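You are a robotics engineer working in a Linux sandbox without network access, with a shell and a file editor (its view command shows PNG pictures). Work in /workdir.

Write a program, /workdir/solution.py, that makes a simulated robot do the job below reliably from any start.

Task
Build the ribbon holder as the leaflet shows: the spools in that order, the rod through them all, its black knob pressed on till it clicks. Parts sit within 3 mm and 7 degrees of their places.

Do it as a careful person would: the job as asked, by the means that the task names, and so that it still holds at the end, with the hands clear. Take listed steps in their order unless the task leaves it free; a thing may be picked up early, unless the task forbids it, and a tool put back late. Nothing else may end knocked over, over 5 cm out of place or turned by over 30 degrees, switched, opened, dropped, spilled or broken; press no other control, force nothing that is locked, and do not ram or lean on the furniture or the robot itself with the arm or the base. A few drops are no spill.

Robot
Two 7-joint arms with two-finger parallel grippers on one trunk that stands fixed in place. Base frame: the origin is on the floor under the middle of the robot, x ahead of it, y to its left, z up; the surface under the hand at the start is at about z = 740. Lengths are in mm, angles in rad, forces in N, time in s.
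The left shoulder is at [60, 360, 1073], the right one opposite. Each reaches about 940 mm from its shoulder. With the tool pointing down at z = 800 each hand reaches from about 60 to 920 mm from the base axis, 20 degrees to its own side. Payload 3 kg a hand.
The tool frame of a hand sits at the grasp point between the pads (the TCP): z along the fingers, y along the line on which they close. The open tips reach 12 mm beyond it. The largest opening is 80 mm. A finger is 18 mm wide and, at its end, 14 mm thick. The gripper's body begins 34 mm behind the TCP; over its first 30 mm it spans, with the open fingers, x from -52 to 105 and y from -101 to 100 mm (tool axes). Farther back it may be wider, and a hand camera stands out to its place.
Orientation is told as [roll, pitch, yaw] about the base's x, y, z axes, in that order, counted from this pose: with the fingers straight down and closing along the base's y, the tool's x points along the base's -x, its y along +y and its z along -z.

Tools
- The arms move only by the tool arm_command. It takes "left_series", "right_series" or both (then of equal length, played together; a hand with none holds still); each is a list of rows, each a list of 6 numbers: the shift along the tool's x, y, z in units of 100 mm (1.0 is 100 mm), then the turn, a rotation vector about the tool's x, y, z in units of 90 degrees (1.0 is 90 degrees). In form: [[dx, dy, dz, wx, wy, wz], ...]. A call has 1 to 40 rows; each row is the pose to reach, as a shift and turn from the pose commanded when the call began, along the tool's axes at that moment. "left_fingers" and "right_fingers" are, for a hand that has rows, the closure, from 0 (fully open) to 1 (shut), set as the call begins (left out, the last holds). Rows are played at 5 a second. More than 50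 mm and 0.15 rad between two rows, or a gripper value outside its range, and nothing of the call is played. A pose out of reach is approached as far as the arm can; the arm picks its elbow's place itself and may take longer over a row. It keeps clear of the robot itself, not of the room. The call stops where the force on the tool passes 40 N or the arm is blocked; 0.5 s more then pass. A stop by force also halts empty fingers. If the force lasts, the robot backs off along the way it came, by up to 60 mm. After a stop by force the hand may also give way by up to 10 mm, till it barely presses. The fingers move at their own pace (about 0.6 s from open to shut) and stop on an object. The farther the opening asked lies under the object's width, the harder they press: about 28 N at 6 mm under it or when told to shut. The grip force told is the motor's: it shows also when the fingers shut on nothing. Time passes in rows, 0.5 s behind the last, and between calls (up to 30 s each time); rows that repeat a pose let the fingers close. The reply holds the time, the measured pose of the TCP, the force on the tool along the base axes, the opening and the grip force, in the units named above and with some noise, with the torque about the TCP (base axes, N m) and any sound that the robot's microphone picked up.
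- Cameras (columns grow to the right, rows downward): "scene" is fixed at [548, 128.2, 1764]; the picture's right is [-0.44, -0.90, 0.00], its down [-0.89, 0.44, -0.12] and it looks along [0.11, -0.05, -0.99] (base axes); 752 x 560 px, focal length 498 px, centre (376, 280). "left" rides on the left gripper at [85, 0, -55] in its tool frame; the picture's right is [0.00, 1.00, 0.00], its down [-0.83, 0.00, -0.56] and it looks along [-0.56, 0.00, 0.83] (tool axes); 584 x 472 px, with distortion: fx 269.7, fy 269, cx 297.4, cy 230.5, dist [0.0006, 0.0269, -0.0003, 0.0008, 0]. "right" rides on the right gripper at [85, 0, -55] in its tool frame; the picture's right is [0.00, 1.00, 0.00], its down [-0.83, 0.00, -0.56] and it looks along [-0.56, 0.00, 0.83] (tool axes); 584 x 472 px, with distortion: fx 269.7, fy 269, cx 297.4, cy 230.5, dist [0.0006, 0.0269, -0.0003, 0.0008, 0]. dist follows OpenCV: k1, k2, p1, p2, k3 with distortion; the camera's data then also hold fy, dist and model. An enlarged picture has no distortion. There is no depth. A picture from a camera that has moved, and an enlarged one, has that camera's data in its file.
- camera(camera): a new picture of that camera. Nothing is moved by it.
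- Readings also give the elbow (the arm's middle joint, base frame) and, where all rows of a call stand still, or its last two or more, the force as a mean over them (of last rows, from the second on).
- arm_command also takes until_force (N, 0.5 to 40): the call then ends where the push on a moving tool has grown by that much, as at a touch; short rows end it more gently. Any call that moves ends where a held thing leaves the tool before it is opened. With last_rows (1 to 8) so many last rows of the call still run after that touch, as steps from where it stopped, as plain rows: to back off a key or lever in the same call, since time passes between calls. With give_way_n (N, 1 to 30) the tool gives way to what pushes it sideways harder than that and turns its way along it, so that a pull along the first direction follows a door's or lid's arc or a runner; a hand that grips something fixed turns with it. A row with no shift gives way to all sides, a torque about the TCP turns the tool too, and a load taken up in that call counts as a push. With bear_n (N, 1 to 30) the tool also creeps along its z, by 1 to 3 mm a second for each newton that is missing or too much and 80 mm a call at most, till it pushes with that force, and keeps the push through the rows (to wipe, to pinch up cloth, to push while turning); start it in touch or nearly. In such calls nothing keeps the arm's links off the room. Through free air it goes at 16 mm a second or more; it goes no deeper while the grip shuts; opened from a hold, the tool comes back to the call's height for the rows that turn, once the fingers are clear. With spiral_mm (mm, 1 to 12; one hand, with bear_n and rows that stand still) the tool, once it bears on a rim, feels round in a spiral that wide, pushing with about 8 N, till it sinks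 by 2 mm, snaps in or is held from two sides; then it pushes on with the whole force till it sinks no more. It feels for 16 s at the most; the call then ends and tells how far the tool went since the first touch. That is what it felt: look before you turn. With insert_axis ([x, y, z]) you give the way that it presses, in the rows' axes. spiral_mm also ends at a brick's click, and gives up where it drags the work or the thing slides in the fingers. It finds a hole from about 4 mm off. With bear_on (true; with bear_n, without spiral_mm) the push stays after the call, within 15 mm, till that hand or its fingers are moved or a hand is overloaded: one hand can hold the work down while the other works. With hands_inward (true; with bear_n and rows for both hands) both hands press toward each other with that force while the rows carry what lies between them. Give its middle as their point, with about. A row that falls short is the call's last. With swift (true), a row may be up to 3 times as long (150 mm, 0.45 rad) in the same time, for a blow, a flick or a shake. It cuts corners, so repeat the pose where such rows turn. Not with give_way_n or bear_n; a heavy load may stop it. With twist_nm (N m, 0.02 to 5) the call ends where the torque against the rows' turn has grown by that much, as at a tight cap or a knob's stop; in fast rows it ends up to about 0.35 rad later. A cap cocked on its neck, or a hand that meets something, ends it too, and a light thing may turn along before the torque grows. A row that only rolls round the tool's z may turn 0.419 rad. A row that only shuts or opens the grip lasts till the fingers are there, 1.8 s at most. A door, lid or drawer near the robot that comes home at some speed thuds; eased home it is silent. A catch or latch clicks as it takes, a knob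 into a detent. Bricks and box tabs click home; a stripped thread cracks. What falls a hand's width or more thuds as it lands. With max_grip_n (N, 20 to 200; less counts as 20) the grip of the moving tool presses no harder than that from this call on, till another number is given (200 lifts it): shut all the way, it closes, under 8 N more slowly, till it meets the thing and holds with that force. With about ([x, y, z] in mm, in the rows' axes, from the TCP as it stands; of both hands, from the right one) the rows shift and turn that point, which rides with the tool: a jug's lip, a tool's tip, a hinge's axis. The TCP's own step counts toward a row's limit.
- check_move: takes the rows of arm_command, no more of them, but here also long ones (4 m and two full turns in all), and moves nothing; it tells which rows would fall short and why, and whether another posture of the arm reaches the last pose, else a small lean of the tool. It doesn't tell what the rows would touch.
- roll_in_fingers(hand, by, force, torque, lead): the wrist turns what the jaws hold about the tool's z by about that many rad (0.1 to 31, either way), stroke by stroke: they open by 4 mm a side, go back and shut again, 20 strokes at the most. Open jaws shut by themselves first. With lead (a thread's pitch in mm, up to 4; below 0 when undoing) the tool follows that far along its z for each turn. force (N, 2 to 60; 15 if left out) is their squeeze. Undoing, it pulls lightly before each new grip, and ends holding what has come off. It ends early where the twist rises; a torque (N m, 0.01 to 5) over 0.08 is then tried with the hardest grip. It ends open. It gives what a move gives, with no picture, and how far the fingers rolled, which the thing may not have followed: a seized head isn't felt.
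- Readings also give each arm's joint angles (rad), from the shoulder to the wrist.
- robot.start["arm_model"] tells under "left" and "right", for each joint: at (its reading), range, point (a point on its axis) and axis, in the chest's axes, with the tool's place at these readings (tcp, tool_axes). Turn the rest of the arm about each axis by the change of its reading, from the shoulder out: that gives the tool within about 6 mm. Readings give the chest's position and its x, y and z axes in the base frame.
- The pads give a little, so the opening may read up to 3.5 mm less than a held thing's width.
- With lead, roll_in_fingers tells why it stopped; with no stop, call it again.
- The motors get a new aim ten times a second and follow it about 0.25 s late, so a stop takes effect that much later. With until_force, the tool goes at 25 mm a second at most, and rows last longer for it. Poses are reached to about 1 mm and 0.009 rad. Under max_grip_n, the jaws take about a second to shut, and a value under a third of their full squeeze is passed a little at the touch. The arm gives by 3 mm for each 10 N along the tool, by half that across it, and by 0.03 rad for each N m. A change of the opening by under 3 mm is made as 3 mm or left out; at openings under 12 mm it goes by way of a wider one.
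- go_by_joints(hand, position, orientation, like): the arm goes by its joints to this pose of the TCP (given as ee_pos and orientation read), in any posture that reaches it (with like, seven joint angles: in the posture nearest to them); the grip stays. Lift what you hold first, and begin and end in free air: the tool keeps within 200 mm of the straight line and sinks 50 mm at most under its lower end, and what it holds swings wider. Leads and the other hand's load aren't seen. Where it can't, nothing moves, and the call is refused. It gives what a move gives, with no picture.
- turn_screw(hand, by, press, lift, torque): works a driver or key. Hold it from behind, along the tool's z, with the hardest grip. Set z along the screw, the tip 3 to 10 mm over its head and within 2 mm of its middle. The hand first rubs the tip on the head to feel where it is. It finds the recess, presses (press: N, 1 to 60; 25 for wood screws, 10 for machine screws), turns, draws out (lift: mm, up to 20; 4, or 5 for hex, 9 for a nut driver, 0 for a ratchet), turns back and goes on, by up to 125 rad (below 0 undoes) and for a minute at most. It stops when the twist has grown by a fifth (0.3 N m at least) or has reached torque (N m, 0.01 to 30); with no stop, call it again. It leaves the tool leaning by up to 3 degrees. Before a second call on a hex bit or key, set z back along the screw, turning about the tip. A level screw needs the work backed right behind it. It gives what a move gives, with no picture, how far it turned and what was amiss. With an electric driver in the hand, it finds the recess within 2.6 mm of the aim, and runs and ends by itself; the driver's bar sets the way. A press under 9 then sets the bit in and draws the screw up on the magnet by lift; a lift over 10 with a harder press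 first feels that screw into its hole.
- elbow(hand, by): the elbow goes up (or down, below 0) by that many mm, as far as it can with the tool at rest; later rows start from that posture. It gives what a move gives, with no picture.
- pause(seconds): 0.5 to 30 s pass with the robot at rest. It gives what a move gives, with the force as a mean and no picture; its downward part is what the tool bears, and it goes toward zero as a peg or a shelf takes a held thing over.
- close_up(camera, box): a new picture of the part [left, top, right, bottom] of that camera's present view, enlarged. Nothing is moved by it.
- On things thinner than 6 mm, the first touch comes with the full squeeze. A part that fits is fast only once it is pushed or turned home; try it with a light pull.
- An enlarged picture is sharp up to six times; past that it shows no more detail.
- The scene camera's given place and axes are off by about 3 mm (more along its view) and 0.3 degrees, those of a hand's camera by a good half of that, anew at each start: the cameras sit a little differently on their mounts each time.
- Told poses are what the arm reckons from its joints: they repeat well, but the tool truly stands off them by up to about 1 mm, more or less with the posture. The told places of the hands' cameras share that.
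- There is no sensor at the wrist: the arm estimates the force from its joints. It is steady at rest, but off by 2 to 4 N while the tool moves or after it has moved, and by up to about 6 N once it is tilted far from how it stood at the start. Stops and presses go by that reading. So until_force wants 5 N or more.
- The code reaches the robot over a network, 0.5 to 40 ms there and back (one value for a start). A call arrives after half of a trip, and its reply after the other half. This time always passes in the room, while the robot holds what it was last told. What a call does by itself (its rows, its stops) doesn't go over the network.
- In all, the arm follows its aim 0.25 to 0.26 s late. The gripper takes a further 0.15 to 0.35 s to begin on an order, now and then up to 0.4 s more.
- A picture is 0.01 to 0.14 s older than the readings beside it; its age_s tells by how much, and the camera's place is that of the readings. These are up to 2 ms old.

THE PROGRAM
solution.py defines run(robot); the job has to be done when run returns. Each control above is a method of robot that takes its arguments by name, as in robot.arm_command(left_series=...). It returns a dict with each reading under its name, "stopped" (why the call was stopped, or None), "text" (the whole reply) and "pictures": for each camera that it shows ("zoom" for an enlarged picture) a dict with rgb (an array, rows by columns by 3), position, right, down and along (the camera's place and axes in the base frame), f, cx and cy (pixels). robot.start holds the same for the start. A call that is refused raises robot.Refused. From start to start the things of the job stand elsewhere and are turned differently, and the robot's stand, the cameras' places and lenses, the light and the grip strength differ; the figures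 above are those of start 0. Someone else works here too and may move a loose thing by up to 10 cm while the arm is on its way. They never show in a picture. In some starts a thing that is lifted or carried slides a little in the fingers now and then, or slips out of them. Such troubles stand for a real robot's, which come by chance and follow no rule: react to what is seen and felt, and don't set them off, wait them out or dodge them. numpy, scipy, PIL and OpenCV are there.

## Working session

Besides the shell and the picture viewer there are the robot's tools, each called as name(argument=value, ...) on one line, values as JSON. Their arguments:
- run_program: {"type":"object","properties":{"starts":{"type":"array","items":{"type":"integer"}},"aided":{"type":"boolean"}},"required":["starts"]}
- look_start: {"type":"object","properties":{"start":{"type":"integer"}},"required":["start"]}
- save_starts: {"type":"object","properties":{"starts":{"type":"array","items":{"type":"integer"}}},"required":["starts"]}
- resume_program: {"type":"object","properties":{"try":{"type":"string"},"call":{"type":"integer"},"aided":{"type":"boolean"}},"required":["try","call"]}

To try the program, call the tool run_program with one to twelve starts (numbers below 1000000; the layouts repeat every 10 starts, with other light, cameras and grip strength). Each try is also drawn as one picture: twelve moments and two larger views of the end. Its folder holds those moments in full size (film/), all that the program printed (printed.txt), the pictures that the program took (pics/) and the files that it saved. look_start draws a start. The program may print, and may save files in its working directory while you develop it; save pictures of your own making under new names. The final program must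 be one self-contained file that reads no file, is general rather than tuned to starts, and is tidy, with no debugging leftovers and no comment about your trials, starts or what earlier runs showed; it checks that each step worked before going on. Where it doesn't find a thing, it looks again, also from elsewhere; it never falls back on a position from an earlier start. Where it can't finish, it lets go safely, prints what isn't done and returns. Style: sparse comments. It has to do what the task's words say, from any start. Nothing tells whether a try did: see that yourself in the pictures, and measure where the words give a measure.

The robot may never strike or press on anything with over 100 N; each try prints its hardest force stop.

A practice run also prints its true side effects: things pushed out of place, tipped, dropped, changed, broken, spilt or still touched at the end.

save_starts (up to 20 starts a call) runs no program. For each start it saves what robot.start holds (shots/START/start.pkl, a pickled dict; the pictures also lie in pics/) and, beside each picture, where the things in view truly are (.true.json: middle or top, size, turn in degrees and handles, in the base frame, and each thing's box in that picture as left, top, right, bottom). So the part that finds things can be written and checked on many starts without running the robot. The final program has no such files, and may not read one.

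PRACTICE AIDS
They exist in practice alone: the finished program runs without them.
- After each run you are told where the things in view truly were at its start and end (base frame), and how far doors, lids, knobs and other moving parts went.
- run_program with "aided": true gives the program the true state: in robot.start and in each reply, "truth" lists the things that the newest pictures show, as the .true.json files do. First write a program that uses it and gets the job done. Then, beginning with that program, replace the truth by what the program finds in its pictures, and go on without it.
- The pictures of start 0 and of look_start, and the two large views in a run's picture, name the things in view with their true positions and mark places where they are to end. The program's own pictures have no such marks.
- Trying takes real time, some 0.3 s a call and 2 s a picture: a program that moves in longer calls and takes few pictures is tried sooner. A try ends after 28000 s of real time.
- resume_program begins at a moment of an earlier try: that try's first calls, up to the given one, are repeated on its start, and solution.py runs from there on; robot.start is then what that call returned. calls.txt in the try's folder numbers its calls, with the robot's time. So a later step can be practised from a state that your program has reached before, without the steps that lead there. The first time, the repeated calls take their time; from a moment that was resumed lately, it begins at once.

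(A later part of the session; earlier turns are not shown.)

run_program(starts=[308,309,310,311,312,313,314,315,316,317,318,319])

```text
start 308: the program ran to its end; ended at 576 s after 370 calls; force stops 0; side effects: none; picture: runs/062_start308/film.png
truly, at the start (base frame, mm): ribbon holder base middle [809.0, -99.0, 751.0], turned -7.0 degrees; satin ribbon spool middle [795.0, 98.0, 771.0], turned 38.0 degrees; satin ribbon spool middle [705.0, 181.0, 771.0], turned 38.0 degrees; satin ribbon spool middle [795.0, 208.0, 771.0], turned 38.0 degrees; satin ribbon spool middle [705.0, 125.0, 771.0], turned 38.0 degrees; satin ribbon spool middle [795.0, 153.0, 771.0], turned 38.0 degrees; end panel middle [682.0, -265.0, 754.0], turned 57.0 degrees; end panel middle [628.0, -84.0, 746.0], turned -101.0 degrees; spool rod middle [751.0, -420.0, 764.0], turned -90.0 degrees; top rail middle [723.0, -350.0, 754.0], turned 0.0 degrees; rod knob middle [698.0, -497.0, 750.0], turned -16.0 degrees; holder parts board middle [750.0, -345.0, 752.0], turned -90.0 degrees
truly, at the end (base frame, mm): ribbon holder base middle [631.0, -55.0, 751.0], turned -90.0 degrees; satin ribbon spool middle [631.0, 3.0, 778.0], turned 0.0 degrees; satin ribbon spool middle [631.0, -27.0, 778.0], turned 0.0 degrees; satin ribbon spool middle [631.0, -55.0, 778.0], turned 180.0 degrees; satin ribbon spool middle [631.0, -84.0, 778.0], turned 0.0 degrees; satin ribbon spool middle [631.0, -113.0, 778.0], turned 0.0 degrees; end panel middle [631.0, -139.0, 796.0], turned -90.0 degrees; end panel middle [632.0, 29.0, 796.0], turned 90.0 degrees; spool rod middle [631.0, -58.0, 778.0], turned 0.0 degrees; top rail middle [631.0, -55.0, 834.0], turned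 90.0 degrees; rod knob middle [632.0, 46.0, 778.0], turned 180.0 degrees; holder parts board middle [750.0, -345.0, 752.0], turned -90.0 degrees
Trouble: the fingers met something above the base
Trouble: the base is not where it was
The ribbon holder is built.

start 309: the program ran to its end; ended at 760 s after 461 calls; force stops 0; side effects: none; picture: runs/062_start309/film.png
truly, at the start (base frame, mm): ribbon holder base middle [743.0, -144.0, 751.0], turned 136.0 degrees; satin ribbon spool middle [795.0, 48.0, 771.0], turned 38.0 degrees; satin ribbon spool middle [705.0, 131.0, 771.0], turned 38.0 degrees; satin ribbon spool middle [795.0, 158.0, 771.0], turned 38.0 degrees; satin ribbon spool middle [705.0, 75.0, 771.0], turned 38.0 degrees; satin ribbon spool middle [795.0, 103.0, 771.0], turned 38.0 degrees; end panel middle [917.0, -213.0, 746.0], turned 88.0 degrees; end panel middle [764.0, -325.0, 754.0], turned -175.0 degrees; spool rod middle [751.0, -470.0, 764.0], turned -90.0 degrees; top rail middle [707.0, -408.0, 754.0], turned -1.0 degrees; rod knob middle [668.0, -325.0, 758.0], turned 76.0 degrees; holder parts board middle [750.0, -395.0, 752.0], turned -90.0 degrees
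truly, at the end (base frame, mm): ribbon holder base middle [631.0, -116.0, 751.0], turned -91.0 degrees; satin ribbon spool middle [632.0, -58.0, 778.0], turned -1.0 degrees; satin ribbon spool middle [632.0, -87.0, 778.0], turned 179.0 degrees; satin ribbon spool middle [631.0, -116.0, 778.0], turned -1.0 degrees; satin ribbon spool middle [631.0, -145.0, 778.0], turned -1.0 degrees; satin ribbon spool middle [631.0, -174.0, 778.0], turned -1.0 degrees; end panel middle [630.0, -200.0, 796.0], turned 95.0 degrees; end panel middle [632.0, -32.0, 796.0], turned 103.0 degrees; spool rod middle [631.0, -119.0, 778.0], turned -1.0 degrees; top rail middle [631.0, -116.0, 834.0], turned 89.0 degrees; rod knob middle [632.0, -15.0, 778.0], turned -1.0 degrees; holder parts board middle [750.0, -394.0, 752.0], turned -90.0 degrees
NoGrip: there is no way to take the knob
Trouble: the left arm stopped on its way: stopped in row 4 (left hand): the held thing left the tool; the commanded pose is now the measured one
Trouble: the pink spool slipped out of the fingers
Trouble: the right arm stopped on its way: stopped in row 9 (right hand): the held thing left the tool; the commanded pose is now the measured one
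Trouble: the pink spool slipped out of the fingers
The ribbon holder is built.

start 310: the program ran to its end; ended at 509 s after 341 calls; force stops 0; side effects: none; picture: runs/062_start310/film.png
truly, at the start (base frame, mm): ribbon holder base middle [733.0, 63.0, 751.0], turned 51.0 degrees; satin ribbon spool middle [795.0, 248.0, 771.0], turned 38.0 degrees; satin ribbon spool middle [705.0, 331.0, 771.0], turned 38.0 degrees; satin ribbon spool middle [795.0, 358.0, 771.0], turned 38.0 degrees; satin ribbon spool middle [705.0, 275.0, 771.0], turned 38.0 degrees; satin ribbon spool middle [795.0, 303.0, 771.0], turned 38.0 degrees; end panel middle [600.0, 256.0, 746.0], turned 88.0 degrees; end panel middle [727.0, -127.0, 754.0], turned 3.0 degrees; spool rod middle [751.0, -270.0, 764.0], turned -90.0 degrees; top rail middle [723.0, -200.0, 754.0], turned 0.0 degrees; rod knob middle [897.0, 101.0, 750.0], turned -15.0 degrees; holder parts board middle [750.0, -195.0, 752.0], turned -90.0 degrees
truly, at the end (base frame, mm): ribbon holder base middle [631.0, 54.0, 751.0], turned -90.0 degrees; satin ribbon spool middle [631.0, 112.0, 778.0], turned 0.0 degrees; satin ribbon spool middle [631.0, 82.0, 778.0], turned 0.0 degrees; satin ribbon spool middle [631.0, 54.0, 778.0], turned 0.0 degrees; satin ribbon spool middle [631.0, 25.0, 778.0], turned 180.0 degrees; satin ribbon spool middle [631.0, -4.0, 778.0], turned 0.0 degrees; end panel middle [631.0, -30.0, 796.0], turned 89.0 degrees; end panel middle [631.0, 138.0, 796.0], turned -92.0 degrees; spool rod middle [631.0, 51.0, 778.0], turned 0.0 degrees; top rail middle [631.0, 54.0, 834.0], turned 90.0 degrees; rod knob middle [631.0, 154.0, 778.0], turned 0.0 degrees
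The ribbon holder is built.

start 311: the program ran to its end; ended at 588 s after 348 calls; force stops 0; side effects: none; picture: runs/062_start311/film.png
truly, at the start (base frame, mm): ribbon holder base middle [796.0, -159.0, 751.0], turned -102.0 degrees; satin ribbon spool middle [795.0, 48.0, 771.0], turned 38.0 degrees; satin ribbon spool middle [705.0, 131.0, 771.0], turned 38.0 degrees; satin ribbon spool middle [795.0, 158.0, 771.0], turned 38.0 degrees; satin ribbon spool middle [705.0, 75.0, 771.0], turned 38.0 degrees; satin ribbon spool middle [795.0, 103.0, 771.0], turned 38.0 degrees; end panel middle [935.0, -267.0, 746.0], turned -121.0 degrees; end panel middle [637.0, -177.0, 746.0], turned 7.0 degrees; spool rod middle [730.0, -497.0, 764.0], turned -91.0 degrees; top rail middle [704.0, -383.0, 754.0], turned -151.0 degrees; rod knob middle [633.0, -278.0, 750.0], turned -91.0 degrees; reel board middle [750.0, 103.0, 747.0], turned -90.0 degrees
truly, at the end (base frame, mm): ribbon holder base middle [631.0, -107.0, 751.0], turned -90.0 degrees; satin ribbon spool middle [631.0, -49.0, 778.0], turned 180.0 degrees; satin ribbon spool middle [631.0, -78.0, 778.0], turned 180.0 degrees; satin ribbon spool middle [631.0, -107.0, 778.0], turned 180.0 degrees; satin ribbon spool middle [631.0, -136.0, 778.0], turned 0.0 degrees; satin ribbon spool middle [630.0, -165.0, 778.0], turned 0.0 degrees; end panel middle [630.0, -191.0, 796.0], turned -102.0 degrees; end panel middle [631.0, -23.0, 796.0], turned -111.0 degrees; spool rod middle [631.0, -110.0, 778.0], turned 0.0 degrees; top rail middle [631.0, -106.0, 834.0], turned -90.0 degrees; rod knob middle [632.0, -6.0, 778.0], turned 0.0 degrees; holder parts board middle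 [731.0, -421.0, 752.0], turned -91.0 degrees
The ribbon holder is built.

start 312: the program ran to its end; ended at 636 s after 385 calls; force stops 0; side effects: none; picture: runs/062_start312/film.png
truly, at the start (base frame, mm): ribbon holder base middle [756.0, -77.0, 751.0], turned -113.0 degrees; satin ribbon spool middle [795.0, 98.0, 771.0], turned 38.0 degrees; satin ribbon spool middle [705.0, 181.0, 771.0], turned 38.0 degrees; satin ribbon spool middle [795.0, 208.0, 771.0], turned 38.0 degrees; satin ribbon spool middle [705.0, 125.0, 771.0], turned 38.0 degrees; satin ribbon spool middle [795.0, 153.0, 771.0], turned 38.0 degrees; end panel middle [866.0, -282.0, 754.0], turned 13.0 degrees; end panel middle [612.0, -178.0, 746.0], turned -94.0 degrees; spool rod middle [757.0, -457.0, 764.0], turned -87.0 degrees; top rail middle [726.0, -388.0, 754.0], turned 3.0 degrees; rod knob middle [636.0, -331.0, 758.0], turned -115.0 degrees; reel board middle [750.0, 153.0, 747.0], turned -90.0 degrees; holder parts board middle [753.0, -382.0, 752.0], turned -87.0 degrees
truly, at the end (base frame, mm): ribbon holder base middle [690.0, -69.0, 751.0], turned -70.0 degrees; satin ribbon spool middle [671.0, -15.0, 778.0], turned 20.0 degrees; satin ribbon spool middle [681.0, -42.0, 778.0], turned 20.0 degrees; satin ribbon spool middle [690.0, -69.0, 778.0], turned 20.0 degrees; satin ribbon spool middle [700.0, -97.0, 778.0], turned 20.0 degrees; satin ribbon spool middle [710.0, -123.0, 778.0], turned 20.0 degrees; end panel middle [662.0, 10.0, 796.0], turned 110.0 degrees; end panel middle [718.0, -148.0, 796.0], turned -71.0 degrees; spool rod middle [691.0, -72.0, 778.0], turned 20.0 degrees; top rail middle [690.0, -69.0, 834.0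], turned 110.0 degrees; rod knob middle [656.0, 26.0, 778.0], turned 20.0 degrees; holder parts board middle [753.0, -383.0, 752.0], turned -87.0 degrees
The ribbon holder is built.

start 313: the program ran to its end; ended at 548 s after 381 calls; force stops 0; side effects: none; picture: runs/062_start313/film.png
truly, at the start (base frame, mm): ribbon holder base middle [824.0, 80.0, 751.0], turned 47.0 degrees; satin ribbon spool middle [795.0, 248.0, 771.0], turned 38.0 degrees; satin ribbon spool middle [705.0, 331.0, 771.0], turned 38.0 degrees; satin ribbon spool middle [795.0, 358.0, 771.0], turned 38.0 degrees; satin ribbon spool middle [705.0, 275.0, 771.0], turned 38.0 degrees; satin ribbon spool middle [795.0, 303.0, 771.0], turned 38.0 degrees; end panel middle [628.0, 137.0, 746.0], turned 2.0 degrees; end panel middle [632.0, -3.0, 746.0], turned -91.0 degrees; spool rod middle [784.0, -278.0, 764.0], turned -80.0 degrees; top rail middle [745.0, -214.0, 754.0], turned 10.0 degrees; rod knob middle [645.0, -290.0, 758.0], turned 105.0 degrees; holder parts board middle [770.0, -204.0, 752.0], turned -80.0 degrees; reel board middle [750.0, 303.0, 747.0], turned -90.0 degrees; yellow t-shirt middle [772.0, -473.0, 762.0], its own corners (two of the hem, then the upper outer ends) [[721.0, -480.0, 745.0], [740.0, -471.0, 742.0], [810.0, -530.0, 741.0], [688.0, -395.0, 741.0]], the middle of its top edge [820.0, -429.0, 742.0], 22% lying open
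truly, at the end (base frame, mm): ribbon holder base middle [664.0, 82.0, 751.0], turned -79.0 degrees; satin ribbon spool middle [654.0, 139.0, 778.0], turned 11.0 degrees; satin ribbon spool middle [659.0, 111.0, 778.0], turned 11.0 degrees; satin ribbon spool middle [664.0, 82.0, 778.0], turned 11.0 degrees; satin ribbon spool middle [669.0, 53.0, 778.0], turned 11.0 degrees; satin ribbon spool middle [675.0, 25.0, 778.0], turned 11.0 degrees; end panel middle [680.0, 0.0, 796.0], turned 102.0 degrees; end panel middle [649.0, 165.0, 796.0], turned -80.0 degrees; spool rod middle [665.0, 80.0, 778.0], turned 11.0 degrees; top rail middle [664.0, 83.0, 834.0], turned 100.0 degrees; rod knob middle [646.0, 182.0, 778.0], turned -169.0 degrees
Trouble: the fingers did not close on the second panel
The ribbon holder is built.

start 314: the program ran to its end; ended at 483 s after 340 calls; force stops 0; side effects: none; picture: runs/062_start314/film.png
truly, at the start (base frame, mm): ribbon holder base middle [769.0, -60.0, 751.0], turned -94.0 degrees; satin ribbon spool middle [790.0, 151.0, 771.0], turned 37.0 degrees; satin ribbon spool middle [702.0, 236.0, 771.0], turned 36.0 degrees; satin ribbon spool middle [793.0, 260.0, 771.0], turned 36.0 degrees; satin ribbon spool middle [700.0, 180.0, 771.0], turned 37.0 degrees; satin ribbon spool middle [791.0, 206.0, 771.0], turned 36.0 degrees; end panel middle [649.0, -174.0, 751.0], turned 75.0 degrees; end panel middle [849.0, -222.0, 754.0], turned 160.0 degrees; spool rod middle [732.0, -380.0, 764.0], turned -87.0 degrees; top rail middle [700.0, -311.0, 754.0], turned 3.0 degrees; rod knob middle [897.0, -98.0, 750.0], turned 33.0 degrees; holder parts board middle [727.0, -305.0, 752.0], turned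 -87.0 degrees
truly, at the end (base frame, mm): ribbon holder base middle [621.0, 5.0, 751.0], turned -90.0 degrees; satin ribbon spool middle [621.0, 63.0, 778.0], turned 0.0 degrees; satin ribbon spool middle [621.0, 34.0, 778.0], turned 0.0 degrees; satin ribbon spool middle [621.0, 5.0, 778.0], turned 0.0 degrees; satin ribbon spool middle [621.0, -25.0, 778.0], turned 0.0 degrees; satin ribbon spool middle [621.0, -54.0, 778.0], turned 0.0 degrees; end panel middle [621.0, -79.0, 796.0], turned -90.0 degrees; end panel middle [621.0, 89.0, 796.0], turned 90.0 degrees; spool rod middle [621.0, 1.0, 778.0], turned 0.0 degrees; top rail middle [621.0, 5.0, 834.0], turned 90.0 degrees; rod knob middle [621.0, 105.0, 778.0], turned 180.0 degrees; holder parts board middle [727.0, -305.0, 752.0], turned -87.0 degrees
Trouble: the fingers did not close on the knob
The ribbon holder is built.

start 315: the program ran to its end; ended at 591 s after 404 calls; force stops 0; side effects: none; picture: runs/062_start315/film.png
truly, at the start (base frame, mm): ribbon holder base middle [783.0, -45.0, 751.0], turned 48.0 degrees; satin ribbon spool middle [795.0, 148.0, 771.0], turned 38.0 degrees; satin ribbon spool middle [705.0, 231.0, 771.0], turned 38.0 degrees; satin ribbon spool middle [795.0, 258.0, 771.0], turned 38.0 degrees; satin ribbon spool middle [705.0, 175.0, 771.0], turned 38.0 degrees; satin ribbon spool middle [795.0, 203.0, 771.0], turned 38.0 degrees; end panel middle [608.0, -25.0, 746.0], turned 131.0 degrees; end panel middle [757.0, -229.0, 754.0], turned -14.0 degrees; spool rod middle [769.0, -379.0, 764.0], turned -90.0 degrees; top rail middle [741.0, -309.0, 754.0], turned 0.0 degrees; rod knob middle [645.0, -196.0, 758.0], turned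 44.0 degrees; holder parts board middle [768.0, -304.0, 752.0], turned -90.0 degrees
truly, at the end (base frame, mm): ribbon holder base middle [634.0, -15.0, 751.0], turned -90.0 degrees; satin ribbon spool middle [634.0, 43.0, 778.0], turned 0.0 degrees; satin ribbon spool middle [634.0, 14.0, 778.0], turned 0.0 degrees; satin ribbon spool middle [634.0, -15.0, 778.0], turned 0.0 degrees; satin ribbon spool middle [634.0, -44.0, 778.0], turned 180.0 degrees; satin ribbon spool middle [634.0, -72.0, 778.0], turned 0.0 degrees; end panel middle [634.0, 69.0, 796.0], turned 90.0 degrees; end panel middle [634.0, -99.0, 796.0], turned -90.0 degrees; spool rod middle [634.0, -17.0, 778.0], turned 0.0 degrees; top rail middle [634.0, -15.0, 834.0], turned 90.0 degrees; rod knob middle [634.0, 86.0, 778.0], turned 180.0 degrees
Trouble: the left arm stopped on its way: stopped in row 8 (left hand): the held thing left the tool; the commanded pose is now the measured one
Trouble: the knob slipped out of the fingers
Trouble: the fingers met something above the second panel
The ribbon holder is built.

start 316: the program ran to its end; ended at 462 s after 313 calls; force stops 0; side effects: none; picture: runs/062_start316/film.png
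truly, at the start (base frame, mm): ribbon holder base middle [817.0, -93.0, 751.0], turned -19.0 degrees; satin ribbon spool middle [795.0, 98.0, 771.0], turned 38.0 degrees; satin ribbon spool middle [705.0, 181.0, 771.0], turned 38.0 degrees; satin ribbon spool middle [795.0, 208.0, 771.0], turned 38.0 degrees; satin ribbon spool middle [705.0, 125.0, 771.0], turned 38.0 degrees; satin ribbon spool middle [795.0, 153.0, 771.0], turned 38.0 degrees; end panel middle [586.0, -13.0, 746.0], turned -89.0 degrees; end panel middle [597.0, -155.0, 746.0], turned -103.0 degrees; spool rod middle [773.0, -451.0, 764.0], turned -94.0 degrees; top rail middle [751.0, -379.0, 754.0], turned -4.0 degrees; rod knob middle [662.0, -203.0, 750.0], turned -44.0 degrees; reel board middle [750.0, 153.0, 747.0], turned -90.0 degrees; holder parts board middle [778.0, -376.0, 752.0], turned -94.0 degrees
truly, at the end (base frame, mm): ribbon holder base middle [699.0, -66.0, 751.0], turned -72.0 degrees; satin ribbon spool middle [681.0, -11.0, 778.0], turned 18.0 degrees; satin ribbon spool middle [690.0, -39.0, 778.0], turned 18.0 degrees; satin ribbon spool middle [699.0, -66.0, 778.0], turned -162.0 degrees; satin ribbon spool middle [708.0, -93.0, 778.0], turned -162.0 degrees; satin ribbon spool middle [717.0, -120.0, 778.0], turned -162.0 degrees; end panel middle [726.0, -145.0, 796.0], turned -72.0 degrees; end panel middle [673.0, 14.0, 796.0], turned 104.0 degrees; spool rod middle [700.0, -69.0, 778.0], turned 18.0 degrees; top rail middle [700.0, -65.0, 834.0], turned 108.0 degrees; rod knob middle [668.0, 30.0, 778.0], turned 18.0 degrees
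The ribbon holder is built.

start 317: the program ran to its end; ended at 665 s after 393 calls; force stops 0; side effects: none; picture: runs/062_start317/film.png
truly, at the start (base frame, mm): ribbon holder base middle [745.0, -49.0, 751.0], turned -138.0 degrees; satin ribbon spool middle [795.0, 148.0, 771.0], turned 38.0 degrees; satin ribbon spool middle [705.0, 231.0, 771.0], turned 38.0 degrees; satin ribbon spool middle [795.0, 258.0, 771.0], turned 38.0 degrees; satin ribbon spool middle [705.0, 175.0, 771.0], turned 38.0 degrees; satin ribbon spool middle [795.0, 203.0, 771.0], turned 38.0 degrees; end panel middle [674.0, -223.0, 754.0], turned -5.0 degrees; end panel middle [888.0, -298.0, 752.0], turned -73.0 degrees; spool rod middle [726.0, -373.0, 764.0], turned -95.0 degrees; top rail middle [683.0, -286.0, 754.0], turned -2.0 degrees; rod knob middle [812.0, -309.0, 758.0], turned 63.0 degrees; holder parts board middle [732.0, -298.0, 752.0], turned -95.0 degrees
truly, at the end (base frame, mm): ribbon holder base middle [632.0, -18.0, 751.0], turned -90.0 degrees; satin ribbon spool middle [631.0, 40.0, 778.0], turned 0.0 degrees; satin ribbon spool middle [631.0, 11.0, 778.0], turned -180.0 degrees; satin ribbon spool middle [632.0, -18.0, 778.0], turned 0.0 degrees; satin ribbon spool middle [632.0, -47.0, 778.0], turned 0.0 degrees; satin ribbon spool middle [632.0, -75.0, 778.0], turned 0.0 degrees; end panel middle [631.0, 66.0, 796.0], turned 88.0 degrees; end panel middle [632.0, -102.0, 796.0], turned -87.0 degrees; spool rod middle [632.0, -21.0, 778.0], turned 0.0 degrees; top rail middle [632.0, -18.0, 834.0], turned 90.0 degrees; rod knob middle [631.0, 82.0, 778.0], turned -179.0 degrees; holder parts board middle [732.0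, -298.0, 752.0], turned -95.0 degrees
The ribbon holder is built.

start 318: the program ran to its end; ended at 544 s after 356 calls; force stops 0; side effects: none; picture: runs/062_start318/film.png
truly, at the start (base frame, mm): ribbon holder base middle [809.0, -99.0, 751.0], turned -7.0 degrees; satin ribbon spool middle [795.0, 98.0, 771.0], turned 38.0 degrees; satin ribbon spool middle [705.0, 181.0, 771.0], turned 38.0 degrees; satin ribbon spool middle [795.0, 208.0, 771.0], turned 38.0 degrees; satin ribbon spool middle [705.0, 125.0, 771.0], turned 38.0 degrees; satin ribbon spool middle [795.0, 153.0, 771.0], turned 38.0 degrees; end panel middle [682.0, -265.0, 754.0], turned 57.0 degrees; end panel middle [628.0, -84.0, 746.0], turned -101.0 degrees; spool rod middle [751.0, -420.0, 764.0], turned -90.0 degrees; top rail middle [723.0, -350.0, 754.0], turned 0.0 degrees; rod knob middle [698.0, -497.0, 750.0], turned -16.0 degrees; holder parts board middle [750.0, -345.0, 752.0], turned -90.0 degrees; yellow t-shirt middle [772.0, -623.0, 762.0], its own corners (two of the hem, then the upper outer ends) [[721.0, -630.0, 745.0], [740.0, -621.0, 742.0], [810.0, -680.0, 741.0], [688.0, -545.0, 741.0]], the middle of its top edge [820.0, -579.0, 742.0], 22% lying open
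truly, at the end (base frame, mm): ribbon holder base middle [634.0, -59.0, 751.0], turned -91.0 degrees; satin ribbon spool middle [635.0, -2.0, 778.0], turned -1.0 degrees; satin ribbon spool middle [635.0, -30.0, 778.0], turned -1.0 degrees; satin ribbon spool middle [634.0, -59.0, 778.0], turned -1.0 degrees; satin ribbon spool middle [633.0, -88.0, 778.0], turned -1.0 degrees; satin ribbon spool middle [633.0, -118.0, 778.0], turned -1.0 degrees; end panel middle [636.0, 24.0, 796.0], turned 88.0 degrees; end panel middle [633.0, -143.0, 796.0], turned -90.0 degrees; spool rod middle [634.0, -62.0, 778.0], turned -1.0 degrees; top rail middle [634.0, -59.0, 834.0], turned 89.0 degrees; rod knob middle [636.0, 41.0, 778.0], turned 179.0 degrees; holder parts board middle [750.0, -344.0, 752.0], turned -90.0 degrees
The ribbon holder is built.

start 319: the program ran to its end; ended at 638 s after 386 calls; force stops 0; side effects: none; picture: runs/062_start319/film.png
truly, at the start (base frame, mm): ribbon holder base middle [743.0, -144.0, 751.0], turned 136.0 degrees; satin ribbon spool middle [795.0, 48.0, 771.0], turned 38.0 degrees; satin ribbon spool middle [705.0, 131.0, 771.0], turned 38.0 degrees; satin ribbon spool middle [795.0, 158.0, 771.0], turned 38.0 degrees; satin ribbon spool middle [705.0, 75.0, 771.0], turned 38.0 degrees; satin ribbon spool middle [795.0, 103.0, 771.0], turned 38.0 degrees; end panel middle [917.0, -213.0, 746.0], turned 88.0 degrees; end panel middle [764.0, -325.0, 754.0], turned -175.0 degrees; spool rod middle [751.0, -470.0, 764.0], turned -90.0 degrees; top rail middle [707.0, -408.0, 754.0], turned -1.0 degrees; rod knob middle [668.0, -325.0, 758.0], turned 76.0 degrees; reel board middle [750.0, 103.0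, 747.0], turned -90.0 degrees; holder parts board middle [750.0, -395.0, 752.0], turned -90.0 degrees
truly, at the end (base frame, mm): ribbon holder base middle [632.0, -116.0, 751.0], turned -91.0 degrees; satin ribbon spool middle [633.0, -59.0, 778.0], turned -1.0 degrees; satin ribbon spool middle [632.0, -87.0, 778.0], turned -1.0 degrees; satin ribbon spool middle [632.0, -116.0, 778.0], turned 179.0 degrees; satin ribbon spool middle [632.0, -145.0, 778.0], turned 179.0 degrees; satin ribbon spool middle [631.0, -175.0, 778.0], turned 179.0 degrees; end panel middle [631.0, -200.0, 796.0], turned 21.0 degrees; end panel middle [633.0, -32.0, 796.0], turned -106.0 degrees; spool rod middle [632.0, -119.0, 778.0], turned -1.0 degrees; top rail middle [632.0, -116.0, 834.0], turned 89.0 degrees; rod knob middle [633.0, -15.0, 778.0], turned -1.0 degrees; holder parts board middle [750.0, -395.0, 752.0], turned -90.0 degrees
Trouble: the fingers met something above the base
Trouble: the base is not where it was
NoGrip: there is no way to take the knob
The ribbon holder is built.
```

```bash
cd /workdir && pkill -f symsim; cmp solution.py dev/final_062.py && echo same; wc -l solution.py; ls runs/062_start319 runs/062_start319/film; tail -30 runs/062_start319/printed.txt; cat /tmp/sa.txt | tail -5
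```

```text
same
2351 solution.py
runs/062_start319:
calls.txt
film
film.png
pics
printed.txt
solution.py

runs/062_start319/film:
00_0s.png
01_21s.png
02_47s.png
03_73s.png
04_104s.png
05_138s.png
06_187s.png
07_242s.png
08_318s.png
09_419s.png
10_520s.png
11_638s.png
Trouble: the fingers met something above the base
Trouble: the base is not where it was
NoGrip: there is no way to take the knob
The ribbon holder is built.
446 48_250 FAIL rod picks 200 slips 4 drags 160 troubles 11 {'TROUBLE the rod can be neither taken nor drawn nearer', 'TROUBLE the knob can be neither taken nor drawn nearer'} 1400s
447 48_251 ok picks 21 slips 4 drags 3 troubles 0  144s
448 48_252 ok picks 18 slips 4 drags 0 troubles 0  79s
449 48_253 ok picks 18 slips 4 drags 0 troubles 0  41s
450 48_254 ok picks 19 slips 3 drags 1 troubles 0  62s
```

View /workdir/runs/062_start319/film.png

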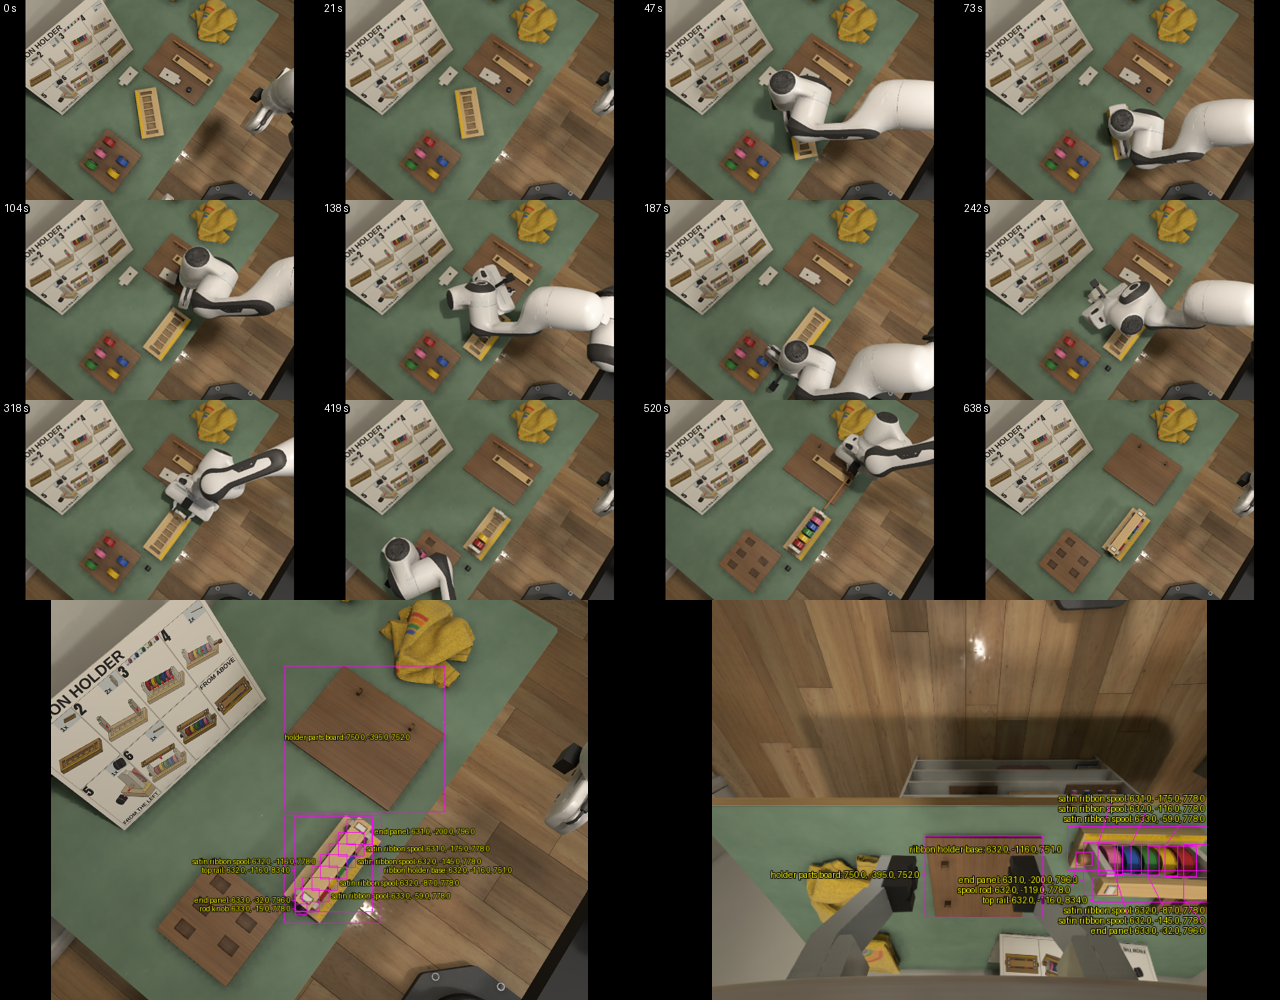

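```bash
cd /workdir && grep -c " ok " /tmp/sa.txt; grep -c FAIL /tmp/sa.txt; grep FAIL /tmp/sa.txt; ls runs/062_start319/pics | tail -12; python3 -c "
from PIL import Image
im=Image.open('runs/062_start319/film/11_638s.png'); print(im.size)
w,h=im.size
im.crop((int(w*.40),int(h*.48),int(w*.66),int(h*.85))).resize((980,1036),Image.LANCZOS).save('/tmp/end319.png')
"; for s in $(seq 308 319); do echo "== $s"; cat runs/062_start$s/printed.txt; done
```

```text
10
1
446 48_250 FAIL rod picks 200 slips 4 drags 160 troubles 11 {'TROUBLE the rod can be neither taken nor drawn nearer', 'TROUBLE the knob can be neither taken nor drawn nearer'} 1400s
387_left.json
387_left.png
406_right.json
406_right.png
413_right.json
413_right.png
416_right.json
416_right.png
422_right.json
422_right.png
425_right.json
425_right.png
(640, 400)
== 308
Trouble: the fingers met something above the base
Trouble: the base is not where it was
The ribbon holder is built.
== 309
NoGrip: there is no way to take the knob
Trouble: the left arm stopped on its way: stopped in row 4 (left hand): the held thing left the tool; the commanded pose is now the measured one
Trouble: the pink spool slipped out of the fingers
Trouble: the right arm stopped on its way: stopped in row 9 (right hand): the held thing left the tool; the commanded pose is now the measured one
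Trouble: the pink spool slipped out of the fingers
The ribbon holder is built.
== 310
The ribbon holder is built.
== 311
The ribbon holder is built.
== 312
The ribbon holder is built.
== 313
Trouble: the fingers did not close on the second panel
The ribbon holder is built.
== 314
Trouble: the fingers did not close on the knob
The ribbon holder is built.
== 315
Trouble: the left arm stopped on its way: stopped in row 8 (left hand): the held thing left the tool; the commanded pose is now the measured one
Trouble: the knob slipped out of the fingers
Trouble: the fingers met something above the second panel
The ribbon holder is built.
== 316
The ribbon holder is built.
== 317
The ribbon holder is built.
== 318
The ribbon holder is built.
== 319
Trouble: the fingers met something above the base
Trouble: the base is not where it was
NoGrip: there is no way to take the knob
The ribbon holder is built.
```

View /tmp/end319.png

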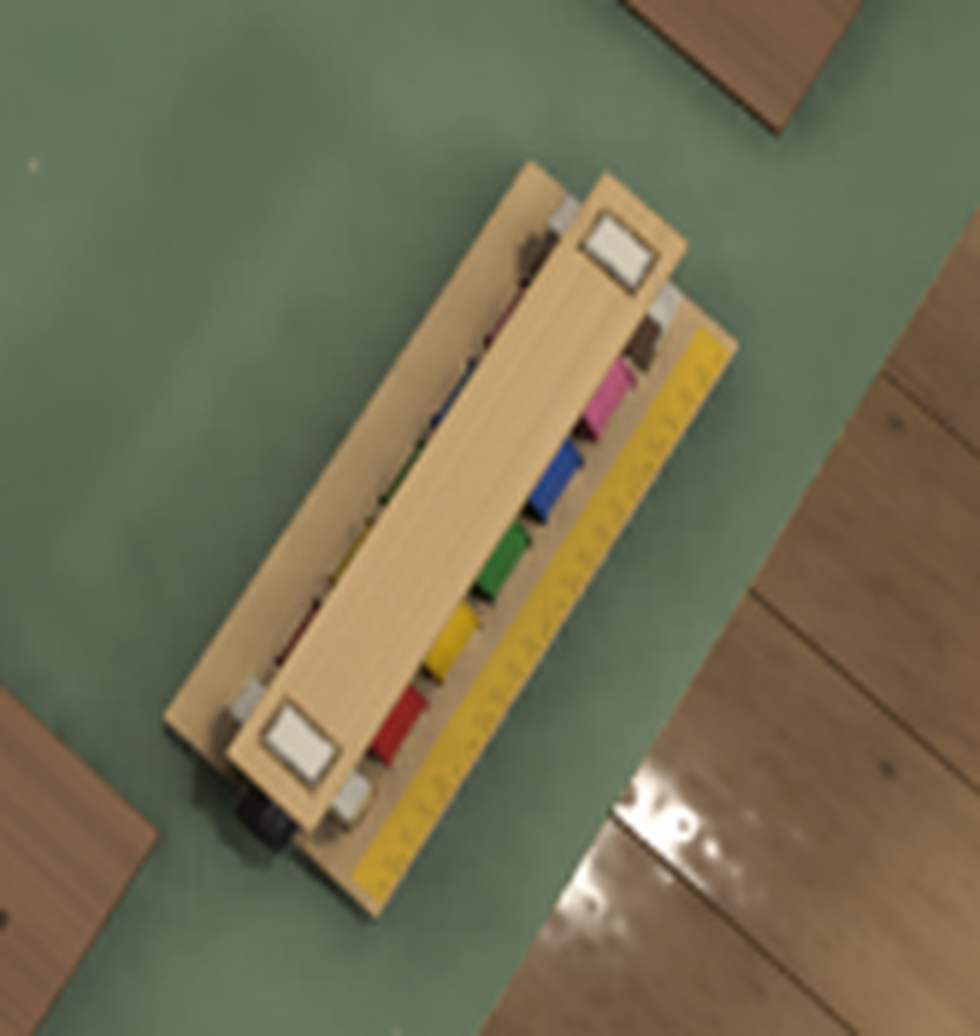

